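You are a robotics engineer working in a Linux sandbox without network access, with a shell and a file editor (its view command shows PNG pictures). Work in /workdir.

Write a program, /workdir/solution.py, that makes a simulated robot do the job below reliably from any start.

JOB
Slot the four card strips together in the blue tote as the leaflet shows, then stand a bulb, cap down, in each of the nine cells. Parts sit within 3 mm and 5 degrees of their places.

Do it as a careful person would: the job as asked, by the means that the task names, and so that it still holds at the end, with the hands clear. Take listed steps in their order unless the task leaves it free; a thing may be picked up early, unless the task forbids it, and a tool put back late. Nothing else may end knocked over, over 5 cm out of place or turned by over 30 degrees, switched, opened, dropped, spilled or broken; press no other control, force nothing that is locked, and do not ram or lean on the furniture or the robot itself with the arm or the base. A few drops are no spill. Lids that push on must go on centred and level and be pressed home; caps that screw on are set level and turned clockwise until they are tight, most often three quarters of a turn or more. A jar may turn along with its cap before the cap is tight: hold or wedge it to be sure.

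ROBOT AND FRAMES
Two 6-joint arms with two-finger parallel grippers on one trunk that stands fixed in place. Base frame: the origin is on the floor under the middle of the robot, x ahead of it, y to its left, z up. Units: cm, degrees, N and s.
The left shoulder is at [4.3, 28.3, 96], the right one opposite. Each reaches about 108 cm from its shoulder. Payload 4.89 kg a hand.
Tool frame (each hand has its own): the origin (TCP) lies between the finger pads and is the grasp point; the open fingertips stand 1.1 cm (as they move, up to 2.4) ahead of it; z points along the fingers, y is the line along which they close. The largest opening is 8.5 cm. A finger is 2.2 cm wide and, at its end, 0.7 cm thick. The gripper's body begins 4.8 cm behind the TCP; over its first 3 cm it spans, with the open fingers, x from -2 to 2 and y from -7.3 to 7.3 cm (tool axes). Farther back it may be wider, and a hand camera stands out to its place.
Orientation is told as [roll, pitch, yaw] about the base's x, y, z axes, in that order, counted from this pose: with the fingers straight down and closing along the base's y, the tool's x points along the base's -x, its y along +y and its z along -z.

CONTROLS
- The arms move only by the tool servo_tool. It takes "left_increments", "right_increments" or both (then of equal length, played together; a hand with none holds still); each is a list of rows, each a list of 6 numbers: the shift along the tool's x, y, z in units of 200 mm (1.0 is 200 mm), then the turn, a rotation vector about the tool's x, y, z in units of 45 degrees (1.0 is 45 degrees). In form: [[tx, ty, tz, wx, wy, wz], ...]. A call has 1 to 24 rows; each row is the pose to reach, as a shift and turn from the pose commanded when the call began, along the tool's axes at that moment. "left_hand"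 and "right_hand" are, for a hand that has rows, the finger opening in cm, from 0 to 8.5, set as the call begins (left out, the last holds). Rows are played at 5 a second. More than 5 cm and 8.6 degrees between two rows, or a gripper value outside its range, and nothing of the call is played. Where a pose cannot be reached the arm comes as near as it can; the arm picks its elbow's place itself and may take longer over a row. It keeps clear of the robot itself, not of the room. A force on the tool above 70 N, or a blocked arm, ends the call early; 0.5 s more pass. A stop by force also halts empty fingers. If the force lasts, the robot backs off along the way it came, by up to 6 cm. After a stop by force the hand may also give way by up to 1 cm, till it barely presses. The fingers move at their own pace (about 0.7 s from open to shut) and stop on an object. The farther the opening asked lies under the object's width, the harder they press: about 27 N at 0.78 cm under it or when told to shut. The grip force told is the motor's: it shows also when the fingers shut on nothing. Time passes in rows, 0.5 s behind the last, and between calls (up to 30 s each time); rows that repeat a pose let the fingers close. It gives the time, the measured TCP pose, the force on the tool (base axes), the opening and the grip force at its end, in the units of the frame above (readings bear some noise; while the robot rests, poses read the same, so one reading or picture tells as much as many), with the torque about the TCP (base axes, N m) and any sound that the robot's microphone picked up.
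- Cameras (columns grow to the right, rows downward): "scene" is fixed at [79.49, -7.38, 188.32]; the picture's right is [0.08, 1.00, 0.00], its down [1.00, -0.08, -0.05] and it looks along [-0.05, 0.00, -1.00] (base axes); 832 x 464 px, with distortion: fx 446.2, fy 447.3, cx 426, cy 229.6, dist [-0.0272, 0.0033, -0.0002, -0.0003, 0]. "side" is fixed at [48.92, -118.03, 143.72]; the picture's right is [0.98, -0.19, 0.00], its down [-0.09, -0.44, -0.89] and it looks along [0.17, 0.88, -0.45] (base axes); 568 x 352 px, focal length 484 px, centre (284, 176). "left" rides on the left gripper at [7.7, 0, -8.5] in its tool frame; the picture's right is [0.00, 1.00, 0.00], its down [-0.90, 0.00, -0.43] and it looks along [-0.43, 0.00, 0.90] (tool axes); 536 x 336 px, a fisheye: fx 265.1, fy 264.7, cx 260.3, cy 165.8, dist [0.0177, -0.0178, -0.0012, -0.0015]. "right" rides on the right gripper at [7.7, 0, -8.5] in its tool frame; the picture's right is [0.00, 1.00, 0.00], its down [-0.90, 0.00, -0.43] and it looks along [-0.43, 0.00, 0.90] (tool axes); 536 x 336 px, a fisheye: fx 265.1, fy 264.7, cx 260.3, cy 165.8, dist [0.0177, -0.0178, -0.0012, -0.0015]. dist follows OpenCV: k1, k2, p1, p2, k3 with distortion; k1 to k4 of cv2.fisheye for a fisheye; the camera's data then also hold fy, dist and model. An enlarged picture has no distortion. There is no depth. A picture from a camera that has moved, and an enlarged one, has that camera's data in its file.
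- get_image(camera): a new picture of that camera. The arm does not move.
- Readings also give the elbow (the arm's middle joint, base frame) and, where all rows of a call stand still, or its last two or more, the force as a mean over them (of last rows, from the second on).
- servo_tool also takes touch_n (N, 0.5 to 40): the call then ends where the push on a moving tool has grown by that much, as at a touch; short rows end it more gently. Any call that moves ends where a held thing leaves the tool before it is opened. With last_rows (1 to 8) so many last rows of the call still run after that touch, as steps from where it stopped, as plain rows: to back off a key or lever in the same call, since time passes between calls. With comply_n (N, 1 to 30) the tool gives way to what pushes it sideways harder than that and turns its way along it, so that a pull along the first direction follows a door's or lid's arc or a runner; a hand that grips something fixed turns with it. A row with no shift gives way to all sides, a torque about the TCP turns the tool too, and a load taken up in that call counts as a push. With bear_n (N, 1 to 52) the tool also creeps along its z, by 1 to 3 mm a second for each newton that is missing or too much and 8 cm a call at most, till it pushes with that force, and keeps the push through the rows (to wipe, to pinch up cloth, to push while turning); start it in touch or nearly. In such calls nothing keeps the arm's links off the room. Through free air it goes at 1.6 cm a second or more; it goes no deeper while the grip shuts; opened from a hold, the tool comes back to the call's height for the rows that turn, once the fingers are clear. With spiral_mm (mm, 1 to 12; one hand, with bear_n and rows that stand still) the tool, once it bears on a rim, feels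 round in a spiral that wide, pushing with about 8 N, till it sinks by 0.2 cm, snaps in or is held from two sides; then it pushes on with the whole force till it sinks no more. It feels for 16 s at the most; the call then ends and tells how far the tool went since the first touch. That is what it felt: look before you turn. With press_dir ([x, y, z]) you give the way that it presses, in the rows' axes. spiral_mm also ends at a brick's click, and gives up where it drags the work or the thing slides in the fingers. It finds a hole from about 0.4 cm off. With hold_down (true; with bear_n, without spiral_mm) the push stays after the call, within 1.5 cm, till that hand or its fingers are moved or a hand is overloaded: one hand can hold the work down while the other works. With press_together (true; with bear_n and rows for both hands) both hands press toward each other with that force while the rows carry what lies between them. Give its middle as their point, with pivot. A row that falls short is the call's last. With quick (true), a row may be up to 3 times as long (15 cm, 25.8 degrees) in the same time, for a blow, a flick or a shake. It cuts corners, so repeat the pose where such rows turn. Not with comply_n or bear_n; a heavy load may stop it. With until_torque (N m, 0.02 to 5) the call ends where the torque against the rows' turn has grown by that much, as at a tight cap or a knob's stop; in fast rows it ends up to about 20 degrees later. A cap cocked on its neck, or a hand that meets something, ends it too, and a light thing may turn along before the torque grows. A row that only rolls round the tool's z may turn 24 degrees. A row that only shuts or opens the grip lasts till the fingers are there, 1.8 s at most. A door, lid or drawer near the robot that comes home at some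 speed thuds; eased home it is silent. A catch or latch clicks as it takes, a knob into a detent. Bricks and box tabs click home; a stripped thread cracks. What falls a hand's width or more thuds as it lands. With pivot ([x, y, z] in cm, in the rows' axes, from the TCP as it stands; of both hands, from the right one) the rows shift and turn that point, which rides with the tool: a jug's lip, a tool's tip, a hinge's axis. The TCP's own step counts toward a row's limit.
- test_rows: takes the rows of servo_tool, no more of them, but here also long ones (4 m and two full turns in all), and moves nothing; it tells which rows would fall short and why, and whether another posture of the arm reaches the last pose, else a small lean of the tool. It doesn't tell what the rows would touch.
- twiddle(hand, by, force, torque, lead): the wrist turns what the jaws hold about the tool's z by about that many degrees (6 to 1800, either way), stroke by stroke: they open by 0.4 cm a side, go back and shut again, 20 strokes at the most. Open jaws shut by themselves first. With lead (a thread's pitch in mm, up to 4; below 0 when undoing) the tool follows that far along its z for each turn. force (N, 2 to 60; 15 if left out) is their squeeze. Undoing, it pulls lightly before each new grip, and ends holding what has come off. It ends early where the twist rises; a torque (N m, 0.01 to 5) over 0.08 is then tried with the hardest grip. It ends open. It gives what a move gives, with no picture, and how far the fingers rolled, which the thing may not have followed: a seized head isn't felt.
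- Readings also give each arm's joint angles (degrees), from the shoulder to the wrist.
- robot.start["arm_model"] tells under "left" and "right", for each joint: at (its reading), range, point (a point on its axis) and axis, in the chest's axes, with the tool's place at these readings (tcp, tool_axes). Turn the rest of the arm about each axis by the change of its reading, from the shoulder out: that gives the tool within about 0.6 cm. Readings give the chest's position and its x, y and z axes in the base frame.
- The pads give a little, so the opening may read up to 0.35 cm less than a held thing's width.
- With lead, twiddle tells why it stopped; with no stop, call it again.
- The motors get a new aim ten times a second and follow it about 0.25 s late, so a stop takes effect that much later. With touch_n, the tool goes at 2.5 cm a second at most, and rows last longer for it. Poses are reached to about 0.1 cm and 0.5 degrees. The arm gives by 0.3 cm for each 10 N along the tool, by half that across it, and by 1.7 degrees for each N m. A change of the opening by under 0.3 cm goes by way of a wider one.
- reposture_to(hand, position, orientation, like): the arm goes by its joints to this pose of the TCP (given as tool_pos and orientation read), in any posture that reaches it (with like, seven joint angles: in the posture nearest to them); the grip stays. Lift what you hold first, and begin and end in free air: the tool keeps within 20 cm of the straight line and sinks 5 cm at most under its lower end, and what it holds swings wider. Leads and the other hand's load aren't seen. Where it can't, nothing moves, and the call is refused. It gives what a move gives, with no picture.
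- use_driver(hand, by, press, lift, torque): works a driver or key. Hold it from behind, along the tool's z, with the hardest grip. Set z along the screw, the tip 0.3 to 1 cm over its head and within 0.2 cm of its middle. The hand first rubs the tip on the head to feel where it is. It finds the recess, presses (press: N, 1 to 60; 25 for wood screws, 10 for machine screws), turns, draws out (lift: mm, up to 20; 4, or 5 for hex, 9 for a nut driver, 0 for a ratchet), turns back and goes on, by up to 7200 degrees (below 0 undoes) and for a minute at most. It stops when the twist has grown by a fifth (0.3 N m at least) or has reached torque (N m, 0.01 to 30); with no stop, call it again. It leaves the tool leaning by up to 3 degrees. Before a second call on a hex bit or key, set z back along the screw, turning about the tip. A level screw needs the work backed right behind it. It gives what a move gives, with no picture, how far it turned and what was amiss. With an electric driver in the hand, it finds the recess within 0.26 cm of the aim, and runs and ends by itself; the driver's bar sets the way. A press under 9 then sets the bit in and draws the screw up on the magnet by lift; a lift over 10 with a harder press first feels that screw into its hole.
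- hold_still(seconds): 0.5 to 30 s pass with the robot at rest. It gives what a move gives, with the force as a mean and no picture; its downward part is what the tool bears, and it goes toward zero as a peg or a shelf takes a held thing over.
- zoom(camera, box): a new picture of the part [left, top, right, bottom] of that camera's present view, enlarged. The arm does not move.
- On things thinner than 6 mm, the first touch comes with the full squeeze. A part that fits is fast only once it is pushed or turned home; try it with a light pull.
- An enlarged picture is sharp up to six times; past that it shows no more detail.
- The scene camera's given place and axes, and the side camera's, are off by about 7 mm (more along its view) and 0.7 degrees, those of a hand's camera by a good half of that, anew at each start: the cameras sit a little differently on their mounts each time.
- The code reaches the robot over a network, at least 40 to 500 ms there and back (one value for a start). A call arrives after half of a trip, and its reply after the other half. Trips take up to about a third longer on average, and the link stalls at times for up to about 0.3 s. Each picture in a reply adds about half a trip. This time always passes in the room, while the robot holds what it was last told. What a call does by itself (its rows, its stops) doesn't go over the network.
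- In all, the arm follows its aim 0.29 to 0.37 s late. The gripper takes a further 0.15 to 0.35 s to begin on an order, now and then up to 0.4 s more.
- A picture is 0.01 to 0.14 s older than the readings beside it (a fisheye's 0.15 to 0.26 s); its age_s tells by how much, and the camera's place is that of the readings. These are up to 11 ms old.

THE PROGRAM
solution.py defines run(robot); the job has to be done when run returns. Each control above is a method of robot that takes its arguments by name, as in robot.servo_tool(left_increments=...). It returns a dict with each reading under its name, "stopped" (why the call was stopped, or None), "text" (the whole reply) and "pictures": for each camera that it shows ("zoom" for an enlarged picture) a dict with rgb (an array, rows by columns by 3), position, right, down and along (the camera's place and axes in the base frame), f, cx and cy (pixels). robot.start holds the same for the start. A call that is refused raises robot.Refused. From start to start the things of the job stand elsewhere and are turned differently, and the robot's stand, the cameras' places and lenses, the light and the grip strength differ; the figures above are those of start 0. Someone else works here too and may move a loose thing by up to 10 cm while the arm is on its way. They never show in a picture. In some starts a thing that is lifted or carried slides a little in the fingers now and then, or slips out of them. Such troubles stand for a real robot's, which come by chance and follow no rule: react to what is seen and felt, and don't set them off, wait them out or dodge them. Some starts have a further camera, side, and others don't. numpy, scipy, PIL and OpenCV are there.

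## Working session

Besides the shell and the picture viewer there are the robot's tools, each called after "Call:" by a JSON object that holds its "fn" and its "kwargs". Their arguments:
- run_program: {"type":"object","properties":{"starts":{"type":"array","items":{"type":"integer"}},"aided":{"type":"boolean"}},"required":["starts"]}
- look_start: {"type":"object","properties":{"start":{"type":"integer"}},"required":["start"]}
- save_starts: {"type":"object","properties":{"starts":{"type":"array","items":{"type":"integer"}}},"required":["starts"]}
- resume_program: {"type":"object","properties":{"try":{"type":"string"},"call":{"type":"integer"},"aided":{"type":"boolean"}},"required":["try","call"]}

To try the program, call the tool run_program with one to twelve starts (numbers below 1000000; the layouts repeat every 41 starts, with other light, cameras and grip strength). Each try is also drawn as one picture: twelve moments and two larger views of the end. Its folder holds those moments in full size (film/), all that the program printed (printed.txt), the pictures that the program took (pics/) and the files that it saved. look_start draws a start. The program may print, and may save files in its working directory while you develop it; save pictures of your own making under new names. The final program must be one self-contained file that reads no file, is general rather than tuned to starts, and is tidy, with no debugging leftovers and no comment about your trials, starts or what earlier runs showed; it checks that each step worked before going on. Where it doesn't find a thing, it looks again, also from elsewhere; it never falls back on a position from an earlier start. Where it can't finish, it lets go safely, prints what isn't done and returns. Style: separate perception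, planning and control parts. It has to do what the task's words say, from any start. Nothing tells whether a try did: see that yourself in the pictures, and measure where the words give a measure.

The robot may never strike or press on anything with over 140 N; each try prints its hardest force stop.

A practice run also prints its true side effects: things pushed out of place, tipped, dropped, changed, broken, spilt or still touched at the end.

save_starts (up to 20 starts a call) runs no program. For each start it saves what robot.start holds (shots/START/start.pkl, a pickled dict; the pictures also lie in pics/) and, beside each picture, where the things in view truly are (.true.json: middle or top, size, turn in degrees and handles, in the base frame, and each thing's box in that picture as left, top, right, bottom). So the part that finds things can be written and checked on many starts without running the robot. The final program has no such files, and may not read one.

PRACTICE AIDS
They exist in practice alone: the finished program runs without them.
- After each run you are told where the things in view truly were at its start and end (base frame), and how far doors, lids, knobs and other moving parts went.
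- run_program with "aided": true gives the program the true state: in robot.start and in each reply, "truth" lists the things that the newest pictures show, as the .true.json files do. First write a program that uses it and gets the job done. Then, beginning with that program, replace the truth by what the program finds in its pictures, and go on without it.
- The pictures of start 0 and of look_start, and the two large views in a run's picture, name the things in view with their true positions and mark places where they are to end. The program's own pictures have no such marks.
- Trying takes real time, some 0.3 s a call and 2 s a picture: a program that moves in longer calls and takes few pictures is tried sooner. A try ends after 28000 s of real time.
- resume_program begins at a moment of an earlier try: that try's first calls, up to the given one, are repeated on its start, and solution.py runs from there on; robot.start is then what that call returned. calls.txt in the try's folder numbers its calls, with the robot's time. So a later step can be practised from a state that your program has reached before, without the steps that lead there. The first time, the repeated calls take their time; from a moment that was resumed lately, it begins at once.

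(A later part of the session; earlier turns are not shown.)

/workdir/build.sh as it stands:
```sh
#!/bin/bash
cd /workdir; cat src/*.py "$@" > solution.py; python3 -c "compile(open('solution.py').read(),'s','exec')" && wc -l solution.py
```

```bash
cd /workdir; cat src/f_plans.py
```

```text
# ======================================================================================
# Planning: the world, and how to take things and put them
# ======================================================================================

class World:
    """What is known of the things on the table."""

    def __init__(self):
        self.tote = self.carrier = self.holder = self.leaflet = None
        self.strips, self.bulbs = [], []
        self.grooves, self.cells = set(), set()
        self.table = self.spots = np.zeros((0, 3))
        self.surveyed = False

    def leaflet_solids(self):
        return self.leaflet.solids() if self.leaflet else Solids()

    def all_strips(self):
        return self.strips + [Strip(key[0], self.tote.groove(key)) for key in sorted(self.grooves)]

    def all_bulbs(self):
        return self.bulbs + [Bulb(self.tote.seat(cell)) for cell in sorted(self.cells)]

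    def contents(self, without=None, bulbs=True):
        """The solids of the strips and bulbs, loose or home."""
        things = self.all_strips() + (self.all_bulbs() if bulbs else [])
        return sum((thing.solids() for thing in things if thing is not without), Solids())

    def things(self, without=None, bulbs=True):
        stands = filter(None, (self.tote, self.carrier, self.holder))
        return sum((thing.solids() for thing in stands), self.contents(without, bulbs) + self.leaflet_solids())

    def solids(self, without=None, bulbs=True):
        """The table and all that is on it."""
        return self.things(without, bulbs) + Solids([box([42, -150, 60], [200, 150, TABLE])])

    def less(self, strip):
        """The world as it will be once a strip is taken away."""
        other = copy.copy(self)
        other.strips = [one for one in self.strips if one is not strip]
        return other

    def lookalikes(self, colour, bulbs=True):
        """The solids of the known things that may look like a strip of this colour."""
        things = [strip for strip in self.all_strips() if strip.colour == colour] + [self.holder, self.leaflet]
        return sum((thing.solids() for thing in things + (self.all_bulbs() if bulbs else []) if thing), Solids())

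    def from_edge(self, points):
        """How far within the table's edges points lie, up to 9 cm."""
        return 9 - spatial.cKDTree(self.spots[:, :2]).query(points[..., :2])[0]

    def missing_strips(self):
        """How many strips of each colour are neither home nor found."""
        return (collections.Counter(key[0] for key in Tote.GROOVES if key not in self.grooves)
                - collections.Counter(strip.colour for strip in self.strips))

    def move_tote(self, found):
        """Take over a new pose of the tote, whose two ends look alike."""
        if self.tote and found.pose[:3, 0] @ self.tote.pose[:3, 0] < 0:
            found.pose = found.pose @ turn(Z, 180)
        self.tote = found

    def remove(self, thing):
        (self.strips if isinstance(thing, Strip) else self.bulbs).remove(thing)

    def add_bulb(self, bulb):
        """Note a bulb as filling a cell, or as loose."""
        for cell in Tote.CELLS:
            if gap(bulb.pose, self.tote.seat(cell)) < 0.45 and bulb.lean() < 4.5:
                self.cells.add(cell)
                return
        self.bulbs.append(bulb)

    def sort_bulbs(self, bulbs):
        self.bulbs, self.cells = [], set()
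        for bulb in bulbs:
            self.add_bulb(bulb)

    def left_to_do(self):
        counts = ((len(Tote.GROOVES) - len(self.grooves), 'strips to slot in'),
                  (len(Tote.CELLS) - len(self.cells), 'cells to fill'))
        return ' and '.join(f'{count} {what}' for count, what in counts if count)

    def obstacles(self, without=None):
        """Until all things are found, a layer as high as any of them covers the table."""
        layer = [] if self.surveyed else [box([42, -150, TABLE], [200, 150, TABLE + 9.5])]
        return self.solids(without) + Solids(layer)

    def open_grooves(self):
        """The grooves whose turn it is: the white strips go in before the brown ones."""
        left = [key for key in Tote.GROOVES if key not in self.grooves]
        return [key for key in left if key[0] == left[0][0]]

    def vacant(self, tray, clearance, without):
        """The cells of a tray that no loose bulb is in or over."""
        loose = sum((bulb.solids() for bulb in self.bulbs if bulb is not without), Solids())
        return [cell for cell in tray.CELLS
                if loose.distance(place(tray.seat(cell)) + np.outer([-4, 0, 4], Z)).min() > clearance]

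    def open_cells(self, without):
        """The empty cells, the farthest first, so that a leaning hand passes over empty ones."""
        return sorted((cell for cell in self.vacant(self.tote, 2.5, without) if cell not in self.cells),
                      key=lambda cell: -np.linalg.norm(place(self.tote.seat(cell)) - shoulder('right')))

    def free_sockets(self, hand, without):
        """The carrier's empty sockets, the nearest first."""
        return sorted(self.vacant(self.carrier, 3.5, without) if self.carrier else [],
                      key=lambda cell: np.linalg.norm(place(self.carrier.seat(cell)) - shoulder(hand)))

    def free_spots(self, hand, near, without=None):
        """Clear places on the table within easy reach, the nearest first."""
        reach = np.linalg.norm((self.spots - shoulder(hand))[:, :2], axis=1)
        clear = np.min([self.things(without).distance(self.spots + Z * z) for z in (1, 6)], axis=0)
        cost = np.linalg.norm(self.spots - near, axis=1) / 10 - 1.5 * clear + np.abs(reach - 70) / 8
        good = np.flatnonzero((clear > 7) & (reach > 50) & (reach < 86))
        return self.spots[good][best_apart(shift(self.spots[good]), -cost[good], 5, 9.0)]


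Pinch = collections.namedtuple('Pinch', 'opening span slack')  # slack: how much sooner the tips may meet a support
Take = collections.namedtuple('Take', 'hand thing grasp pinch')
Put = collections.namedtuple('Put', 'tray key poses')
Nudge = collections.namedtuple('Nudge', 'hand tool way bears')

FACES, EDGES = Pinch(3.0, Strip.THICK, 0.0), Pinch(7.4, Strip.HEIGHT, 0.9)
GLOBE, TIGHT_GLOBE = Pinch(6.5, 2 * Bulb.RADIUS, 0.0), Pinch(5.7, 2 * Bulb.RADIUS, 0.0)
STEM = Pinch(3.5, 2.85, 0.0)
STRIP_RELEASE, BULB_RELEASE = 1.8, 5.25
BACK_OFF = 8.0


def held(thing, tool):
    """A thing in the frame of the tool that holds it, where the pads have centred and squared it."""
    pose = inverse(tool) @ thing.pose
    if isinstance(thing, Bulb):
        x = unit(np.cross(Y, pose[:3, 2]))
        return thing.at(frame(np.c_[x, np.cross(pose[:3, 2], x), pose[:3, 2]], place(pose)))
    across = pose[:3, np.argmax(np.abs(pose[1, :3]))]
    across = across * np.sign(across[1])
    pose = shift(Z) @ turn(unit(np.cross(across, Y)), angle(across, Y)) @ shift(-Z) @ pose
    return thing.at(frame(pose[:3, :3], place(pose) * [1, 0, 1]))


def freeing_lift(thing, solids):
    """How far a thing has to be lifted to be clear of what it stood in."""
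    lifts, balls = np.arange(3.0, 8.5), thing.balls()
    gaps = (solids.distance(apply(shift(np.outer(lifts, Z)) @ thing.pose, balls[:, :3])) - balls[:, 3]).min(1)
    return lifts[np.argmax(gaps > 0.4)]


def take_room(hand, tools, pinch, solids, lift):
    """The least room for open fingers that come up to each pose along their axis, shut, and then lift."""
    steps = np.stack([backed(tools, distance) for distance in (pinch.slack, 1.5, 3.5, BACK_OFF)])
    gaps = room(hand, steps, hand_balls(pinch.opening), solids)
    gaps[-1] -= 1.0
    shutting = np.vstack([finger_balls(opening) for opening in (pinch.span, (pinch.span + pinch.opening) / 2)])
    gaps[0] = np.minimum(gaps[0], room(hand, steps[0], shutting, solids) + 0.2)
    return np.where(reachable(hand, tools) & reachable(hand, lifted(tools, lift), 0.2), gaps.min(0), -9.0)


def put_room(hand, tools, opening, solids, rise):
    """The least room for fingers that come straight down to each pose, open, and draw back."""
    steps = np.stack([lifted(tools, up) for up in (0, 1.2, 3, rise)] + [backed(tools, back) for back in (1.2, 4)])
    return room(hand, steps, hand_balls(opening), solids).min(0)


def plan_set_down(hand, load, start, world):
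    """Poses of the tool in which its load just meets a clear place of the table, the best first."""
    balls, turns = rider_balls(0, load)[-len(load.balls()):], tool_turns((0, 20, 40))
    drop = (apply(turns, balls[:, :3])[..., 2] - balls[:, 3]).min(1)
    spots = world.free_spots(hand, place(start))
    poses = (shift(spots[:, None] - np.outer(drop, Z)) @ turns).reshape(-1, 4, 4)
    gaps = room(hand, lifted(poses, 1.5), rider_balls(WIDE_OPEN, load), world.solids())
    poses = poses[reachable(hand, poses) & (gaps > 1)]
    return poses[np.argsort(place(poses)[:, 2] + angle(poses[:, :3, 2], -Z) / 20 + 0.3 * effort(hand, start, poses))]


# ---- strips

def face_grasps(leans, offsets, depth=3.35, roll=0):
    """Tool poses in a strip's frame that pinch its faces, with the fingertips so deep below its top edge."""
    return np.array([shift([offset, 0, (Strip.HEIGHT - depth) / 2]) @ turn(X, roll) @ turn(Y, lean) @ turn(Z, yaw)
                     for offset, lean, yaw in itertools.product(offsets, leans, (0, 180))]
                    ) @ backed(DOWN, fingertip(0) - depth / 2)


def edge_grasps(lean, offsets):
    """Tool poses in a strip's frame that reach just past one of its faces and span its width."""
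    return np.array([shift(offset * X) @ turn(X, side) @ turn(Y, lean) @ turn(Z, yaw)
                     for offset, side, yaw in itertools.product(offsets, (90, -90), (0, 180))]
                    ) @ backed(DOWN, fingertip(EDGES.opening) - 0.6)


def slides_freely(strip, way, solids):
    """Whether a strip can be shifted this way without running into anything."""
    shares = np.linspace(0, 1, int(np.linalg.norm(way) / 0.2) + 2)
    gaps = solids.distance(apply(shift(np.outer(shares, way)) @ strip.pose, strip.grid(0.4, inset=0.7)), 0.5)
    return np.sum(np.any(gaps[1:] < -0.05, axis=0) & (gaps[0] > 0.25)) < 3


def insertion(strip, groove, end):
    """The poses by which a strip enters its grooves, from hovering to home.

    It has hardly any play along its length. So one corner goes in first, well short of its wall,
    and is then laid against the wall, which leaves all the play to the other corner."""
    corner = np.array([end * strip.half[0], 0, -strip.half[2]])
    rim = Tote.HEIGHT - Tote.FLOOR
    steps = [(-0.25, rim + 4.0, 5), (-0.25, rim - 1.2, 5), (0.13, rim - 1.2, 5), (0.22, rim - 1.2, 0),
             (0.04, rim - 1.5, 0), (0.04, 0, 0)]
    return np.array([groove @ shift(corner + [end * out, 0, up]) @ turn(Y, end * pitch) @ shift(-corner)
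                     for out, up, pitch in steps])


def plan_strip_put(hand, load, start, world):
    """The best way into an open groove for a held strip, and its cost; or None."""
    puts = [Put(world.tote, key, insertion(load, world.tote.groove(key) @ turn(Z, flip), end))
            for key in world.open_grooves() if key[0] == load.colour for flip in (0, 180) for end in (-1, 1)]
    if not puts:
        return None
    tools = np.array([put.poses for put in puts]) @ inverse(load.pose)
    steps = np.concatenate([tools, backed(tools[:, -1:], 4)], axis=1)
    gaps = room(hand, steps, hand_balls(STRIP_RELEASE), world.solids() + world.tote.ribs())
    reach = np.array([np.linalg.norm(place(put.poses[-1]) - shoulder(hand)) for put in puts])
    costs = (0.1 * effort(hand, start, tools[:, 0]) - 0.1 * reach + angle(-tools[:, -1, :3, 2], Z) / 25
             + np.maximum(2 - joints(hand, tools)[1].min(1), 0))
    costs[gaps.min(1) < 0.25] = np.inf
    return (puts[np.argmin(costs)], costs.min()) if np.isfinite(costs.min()) else None


def plan_strip_take(strips, starts, world):
    """The best way to take one of the strips such that the same hand can put it in; or None."""
    free, options = [strip for strip in strips if slides_freely(strip, 7 * Z, world.solids(strip))], []
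    for leans, offsets in (((0, 10, -10), (0,)), ((20, -20, 30, -30, 40, -40), (0,)),
                           ((0, 15, -15, 30, -30), (-1.5, 1.5, -7, 7))):
        grasps = np.concatenate([face_grasps(leans, offsets, depth) for depth in (4.0, 3.35)])
        for strip, hand in itertools.product(free, HANDS):
            tools = strip.pose @ grasps
            gaps = take_room(hand, tools, FACES, world.solids(strip), 6.0)
            for k in np.flatnonzero(gaps > 0.25):
                put = plan_strip_put(hand, strip.at(inverse(grasps[k])), tools[k], world.less(strip))
                if put:
                    cost = put[1] + 0.1 * effort(hand, starts[hand], tools[k]) + 0.02 * gap(strip.pose, world.tote.pose)
                    cost += np.maximum(2 - joints(hand, tools[k])[1], 0) - 0.03 * SIDE[hand] * place(strip.pose)[1]
                    options.append((cost + place(grasps[k])[2], Take(hand, strip, grasps[k], FACES)))
        if options:
            return min(options, key=lambda option: option[0])[1]
    return None


def plan_hand_over(giver, load, span, starts, world):
    """The pose in which a hand holds a strip out, and a grasp by which the other can put it in; or None."""
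    taker, solids = opposite(giver), world.solids()
    grasps = face_grasps((0, 15, -15, 30, -30), (0, 1.5, -1.5, 7, -7))
    fingers, own = hand_balls(FACES.opening), Solids(balls=hand_balls(min(span + 2, WIDE_OPEN)))
    apart = (own.distance(apply(load.pose @ grasps, fingers[:, :3])) - fingers[:, 3]).min(1)
    puts = [plan_strip_put(taker, load.at(inverse(grasp)), starts[taker], world) if clear > 1.2 else None
            for grasp, clear in zip(grasps, apart)]
    usable = [k for k, put in enumerate(puts) if put]
    if not usable:
        return None
    grasps, grasp_costs = grasps[usable], np.array([puts[k][1] for k in usable]) - 0.5 * np.minimum(apart[usable], 4)
    spots = table_grid(8.0, TABLE + 19, (56, -16), (89, 25))
    offers = (shift(spots)[:, None] @ tool_turns((15, 30, 45, 60, 75), 24)).reshape(-1, 4, 4)
    offers = offers[reachable(giver, offers, 2) & reachable(giver, backed(offers, BACK_OFF))]
    tools = (offers @ load.pose)[:, None] @ grasps
    beneath = place(offers @ load.pose) * [1, 1, 0] + (TABLE + 5) * Z
    offer_costs = ((angle(offers[:, :3, 2], -Z) / 40) ** 2 + 0.1 * effort(giver, starts[giver], offers)
                   - 0.15 * world.things().distance(beneath, 13.0) - 0.6 * np.minimum(world.from_edge(beneath), 7.5))
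    costs = offer_costs[:, None] + grasp_costs + (angle(tools[..., :3, 2], -Z) / 40) ** 2
    costs[~reachable(taker, tools, 2)] = np.inf
    for k, j in zip(*np.unravel_index(np.argsort(costs, axis=None)[:3000:5], costs.shape)):
        riders = rider_balls(span, load)
        if np.isfinite(costs[k, j]) and room(giver, offers[k], riders, solids) > 3:
            others = Solids(balls=body_balls(giver, np.stack([offers[k], backed(offers[k], 6)]), hand_balls(span)))
            if take_room(taker, tools[k, j], FACES, solids + others, 0.0) > 1.2:
                return offers[k], grasps[j]
    return None


def rescues(strip, world, least_room):
    """All the ways to get hold of a strip that lies or leans anyhow, the firmest and roomiest first."""
    if not slides_freely(strip, 7 * Z, world.solids(strip)):
        return []
    leans, offsets = (0, 20, -20, 40, -40), (0, 1.5, -1.5, 7, -7, 9.5, -9.5)
    kinds = [(FACES, turn(X, over) @ face_grasps(leans, offsets, depth, roll), over / 120 + abs(roll) / 25 + 3 / depth)
             for over in (0, 180) for depth in (3.35, 2.0, 1.1) for roll in (0, 25, -25)]
    kinds += [(EDGES, edge_grasps(lean, (6.5, -6.5, 8.5, -8.5, 10, -10, 0)), 2.5 + abs(lean) / 12)
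              for lean in (0, 15, -15, 30, -30)]
    options = []
    for (pinch, grasps, cost), hand in itertools.product(kinds, HANDS):
        grasps = grasps[(strip.pose @ grasps)[:, 2, 2] < -0.2]
        tools = strip.pose @ grasps
        gaps = take_room(hand, tools, pinch, world.solids(strip), 6.0)
        costs = cost - np.minimum(gaps, 1.0) + (angle(tools[:, :3, 2], -Z) / 50) ** 2 + np.abs(place(grasps)[:, 0]) / 12
        options += [(costs[k], Take(hand, strip, grasps[k], pinch)) for k in np.flatnonzero(gaps > least_room)]
    return [take for _, take in sorted(options, key=lambda option: option[0])]


def plan_strip_rescue(strip, starts, world):
    """The best way to take a stray strip such that it can be put in, at once or by the other hand; or None."""
    rest = world.less(strip)
    for take in rescues(strip, world, 0.25)[:12]:
        tool = strip.pose @ take.grasp
        load, then = held(strip, tool), {**starts, take.hand: tool}
        if plan_strip_put(take.hand, load, tool, rest) or plan_hand_over(take.hand, load, take.pinch.span, then, rest):
            return take
    return None


def nudge_points(strip, way):
    """Where fingertips come down to shift a strip this way, and whether they bear on what is there:
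    behind its rear edge, or else on its face if it lies flat."""
    points = apply(strip.pose, strip.grid(0.4))
    offsets = points - place(strip.pose)
    aside = np.abs(offsets @ np.cross(Z, way))
    behind = points[np.argmin(offsets @ way + 0.3 * aside + 99 * (aside > 1))] - 1.7 * way
    spots = [(behind - depth * Z, False) for depth in (1.2, 0.6) if behind[2] - depth > TABLE + 0.4]
    spots += [(behind * [1, 1, 0] + TABLE * Z, True)] if behind[2] < TABLE + 1.2 else []
    return spots + ([(place(strip.pose), True)] if abs(strip.pose[2, 1]) > 0.96 else [])


def plan_stroke(strip, way, distance, world):
    """How the shut fingertips shift a strip this far in a direction; or None."""
    solids, turns = world.solids(strip), tool_turns((0, 15, 30)) @ backed(np.eye(4), fingertip(0))
    options = []
    for (spot, bears), hand in itertools.product(nudge_points(strip, way), HANDS):
        on_face = np.array_equal(spot, place(strip.pose))
        stroke = (distance + (0 if on_face else 0.8)) * way
        tools = lifted(shift(spot) @ turns, 0.7 * bears)
        coming = np.stack([lifted(tools, rise) for rise in (0, 2, 4, BACK_OFF)])
        going = shift(np.outer(np.linspace(0, 1, 10), stroke))[:, None] @ tools
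        gaps = np.minimum(room(hand, coming, hand_balls(0), solids if on_face else world.solids()).min(0),
                          room(hand, going, hand_balls(0), solids).min(0))
        costs = (4 * on_face + angle(tools[:, :3, 2], -Z) / 12 - 2 * np.minimum(gaps, 1)
                 - 2 * np.abs(tools[:, :3, 0] @ way))
        options += [(costs[k], Nudge(hand, tools[k], stroke, bears)) for k in np.flatnonzero(gaps > 0.25)]
    return min(options, key=lambda option: option[0])[1] if options else None


def plan_nudge(strip, world, earlier):
    """How to shift a strip to where it can be taken, or else to where it has more room; or None.

    What was tried earlier at this place is left out."""
    rest = world.less(strip)
    tried = [way for middle, way in earlier if np.linalg.norm(middle - place(strip.pose)) < 1.0]
    ways = [way for way in apply(turn(Z, heading(strip.pose)), circle(8))
            if all(angle(way, other) > 20 for other in tried)]

    def moved(way, distance):
        return strip.at(shift(distance * way) @ strip.pose)

    def clearance(one):
        return rest.things().distance(apply(one.pose, one.grid(2.0)), 6.0).mean()

    moves = [(way, distance) for distance in (3.0, 5.0, 7.5, 11.0, 15.0) for way in ways
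             if world.from_edge(place(strip.pose) + distance * way) > 5
             and slides_freely(strip, distance * way, rest.solids())]
    moves.sort(key=lambda move: move[1] + 3 * abs(np.sin(np.radians(2 * angle(move[0], strip.pose[:3, 0])))))
    freeing = (move for move in moves if rescues(moved(*move), rest, 0.3))
    roomier = sorted((move for move in moves if clearance(moved(*move)) > clearance(strip) + 0.2),
                     key=lambda move: -clearance(moved(*move)))
    return next(filter(None, (plan_stroke(strip, *move, world) for move in itertools.chain(freeing, roomier))), None)


# ---- bulbs

# For each kind of place that a bulb may be put in: how far the fingers may lean from its axis.
BULB_LEANS = {'cell': (0, 10, 20, 30, 38),
              'stand': (0, 15, 30, 40, 48, 54, 59, 64, 70),
              'lay': (80, 65, 95, 50, 110, 125)}


def bulb_holds(kind, least_room):
    """The pinches by which a bulb may be taken: how far below the globe's middle, and how far the TCP stays behind."""
    if least_room > 0:
        return [(GLOBE, 0.0, 1.25), (TIGHT_GLOBE, 0.0, 1.25)] + [(STEM, 4.4, 1.7)] * (kind == 'lay')
    return [(TIGHT_GLOBE, 0.0, 1.25), (TIGHT_GLOBE, 0.0, 1.7)] + [(STEM, 3.9, 2.0)] * (kind == 'lay')


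def bulb_targets(kind, hand, near, world, without):
    """For each place of this kind: its tray, its cell, and the poses that a bulb may have there."""
    if kind == 'cell':
        yaws = np.add.outer([0, 90, 180, 270], [33, 38, 43, 47, 52, 57]).ravel()
        return [(world.tote, cell, world.tote.seat(cell) @ turn(Z, yaws)) for cell in world.open_cells(without)]
    spots, yaws = world.free_spots(hand, near, without), turn(Z, np.arange(0, 360, 15))
    if kind == 'stand':
        return ([(world.carrier, cell, world.carrier.seat(cell) @ yaws) for cell in world.free_sockets(hand, without)]
                + [(None, None, shift(spot + Z * Bulb.FOOT) @ yaws) for spot in spots])
    targets = []
    for spot in spots:
        outward = np.degrees(np.arctan2(*(spot - shoulder(hand))[1::-1])) - 12 * SIDE[hand]
        lying = turn(Z, outward + np.array([-20, 0, 20]))[:, None] @ turn(Y, -78) @ turn(Z, np.array([0, 180]))
        targets.append((None, None, shift(spot + Z * Bulb.RADIUS) @ lying.reshape(-1, 4, 4)))
    return targets


def plan_bulb_put(kind, hand, load, start, world, without=None, first=False):
    """The best way to put a held bulb in a cell, or to stand or lay it elsewhere; or None."""
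    solids, in_cell = world.solids(without), kind == 'cell'
    for tray, cell, poses in bulb_targets(kind, hand, place(start), world, without)[:1 if first else None]:
        tools, rise = poses @ inverse(load.pose), 9.0 if in_cell else 5.5
        gaps = put_room(hand, tools, BULB_RELEASE if in_cell else GLOBE.opening, solids, rise)
        costs = 0.1 * effort(hand, start, tools) - 6 * np.minimum(gaps, 0.3 if in_cell else 1.5)
        costs += np.maximum(1.5 - joints(hand, lifted(tools, rise))[1], 0)
        costs[gaps < (0.0 if in_cell else 0.8)] = np.inf
        if np.isfinite(costs.min()):
            best = poses[np.argmin(costs)]
            return Put(tray, cell, np.stack([lifted(best, rise), best]))
    return None


def plan_bulb_take(bulb, kind, starts, world, least_room, first=False):
    """The best way to take a bulb such that the same hand can put it in a place of this kind; or None."""
    solids, yaws = world.solids(bulb), turn(Z, np.arange(0, 360, 10))
    hands = sorted(HANDS, key=lambda hand: np.linalg.norm(place(bulb.pose) - shoulder(hand)) + 12 * SIDE[hand])
    for size, hand in itertools.product(BULB_LEANS[kind], hands):
        options = []
        for lean, (pinch, below, behind) in itertools.product({size, -size}, bulb_holds(kind, least_room)):
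            grasps = shift(-below * Z) @ yaws @ backed(turn(Y, lean) @ DOWN, behind)
            tools = bulb.pose @ grasps
            gaps = take_room(hand, tools, pinch, solids, 3.0)
            costs = 0.1 * effort(hand, starts[hand], tools) + 2 * np.abs(tools[:, 2, 1])
            costs -= np.minimum(gaps, 1.5) + pinch.opening
            costs[gaps < least_room] = np.inf
            if np.isfinite(costs.min()):
                options.append((costs.min(), Take(hand, bulb, grasps[np.argmin(costs)], pinch)))
        for _, take in sorted(options, key=lambda option: option[0]):
            tool = bulb.pose @ take.grasp
            if plan_bulb_put(kind, hand, held(bulb, tool), tool, world, bulb, first):
                return take
    return None


def plan_next_bulb(starts, world):
    """How to take the next bulb, straight to a cell where that can be done.

    Those that lean in the tote come first, then lying ones and far ones."""
    bulbs = sorted(world.bulbs, key=lambda bulb: -bulb.lean() - np.linalg.norm(place(bulb.pose) - shoulder('right')))
    ways = (('cell', True), ('cell', False), ('stand', False), ('lay', False))
    for inside in (True, False):
        group = [bulb for bulb in bulbs if world.tote.covers(place(bulb.pose)) == inside]
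        for least_room, (kind, first), bulb in itertools.product((0.6, 0.2, -0.1), ways, group):
            take = plan_bulb_take(bulb, kind, starts, world, least_room, first)
            if take:
                return take
    return None
```

```bash
cd /workdir; ./build.sh; awk 'length>120{print FILENAME": "FNR}' solution.py; grep -nE "truth|pickle|open\(|print\(|import |TODO|debug" solution.py; python3 -m pyflakes solution.py 2>&1 | head; head -40 solution.py; cp -r src dev/src_v3; cp solution.py dev/final_v3.py
```

```text
2513 solution.py
7:import collections
8:import copy
9:import itertools
11:import cv2
12:import numpy as np
13:from scipy import ndimage, spatial
14:from scipy.spatial.transform import Rotation
2492:                print(f'Setback: {setback}.')
2505:                print(f'Setback: {setback}.')
2513:    print(f'Not done: {left}.' if left else 'Done: four strips and nine bulbs are in the tote.')
python3.13: No module named pyflakes
"""Slot four card strips together in the blue tote, then stand a bulb in each of its nine cells.

The file has five parts: geometry, the models of the things, perception, planning and control,
followed by the job that ties them together. Lengths are in cm, angles in degrees, and poses are
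4 x 4 matrices in the robot's base frame.
"""
import collections
import copy
import itertools

import cv2
import numpy as np
from scipy import ndimage, spatial
from scipy.spatial.transform import Rotation

TABLE = 74.0
HANDS = ('left', 'right')


# ======================================================================================
# Geometry
# ======================================================================================

X, Y, Z = np.eye(3)


def unit(v):
    v = np.asarray(v, float)
    return v / np.maximum(np.linalg.norm(v, axis=-1, keepdims=True), 1e-9)


def frame(rotation, position):
    """The pose, or the stack of poses, with these rotation matrices and positions."""
    rotation, position = np.asarray(rotation, float), np.asarray(position, float)
    pose = np.zeros(np.broadcast_shapes(rotation.shape[:-2], position.shape[:-1]) + (4, 4))
    pose[..., :3, :3], pose[..., :3, 3], pose[..., 3, 3] = rotation, position, 1
    return pose


def shift(vector):
```

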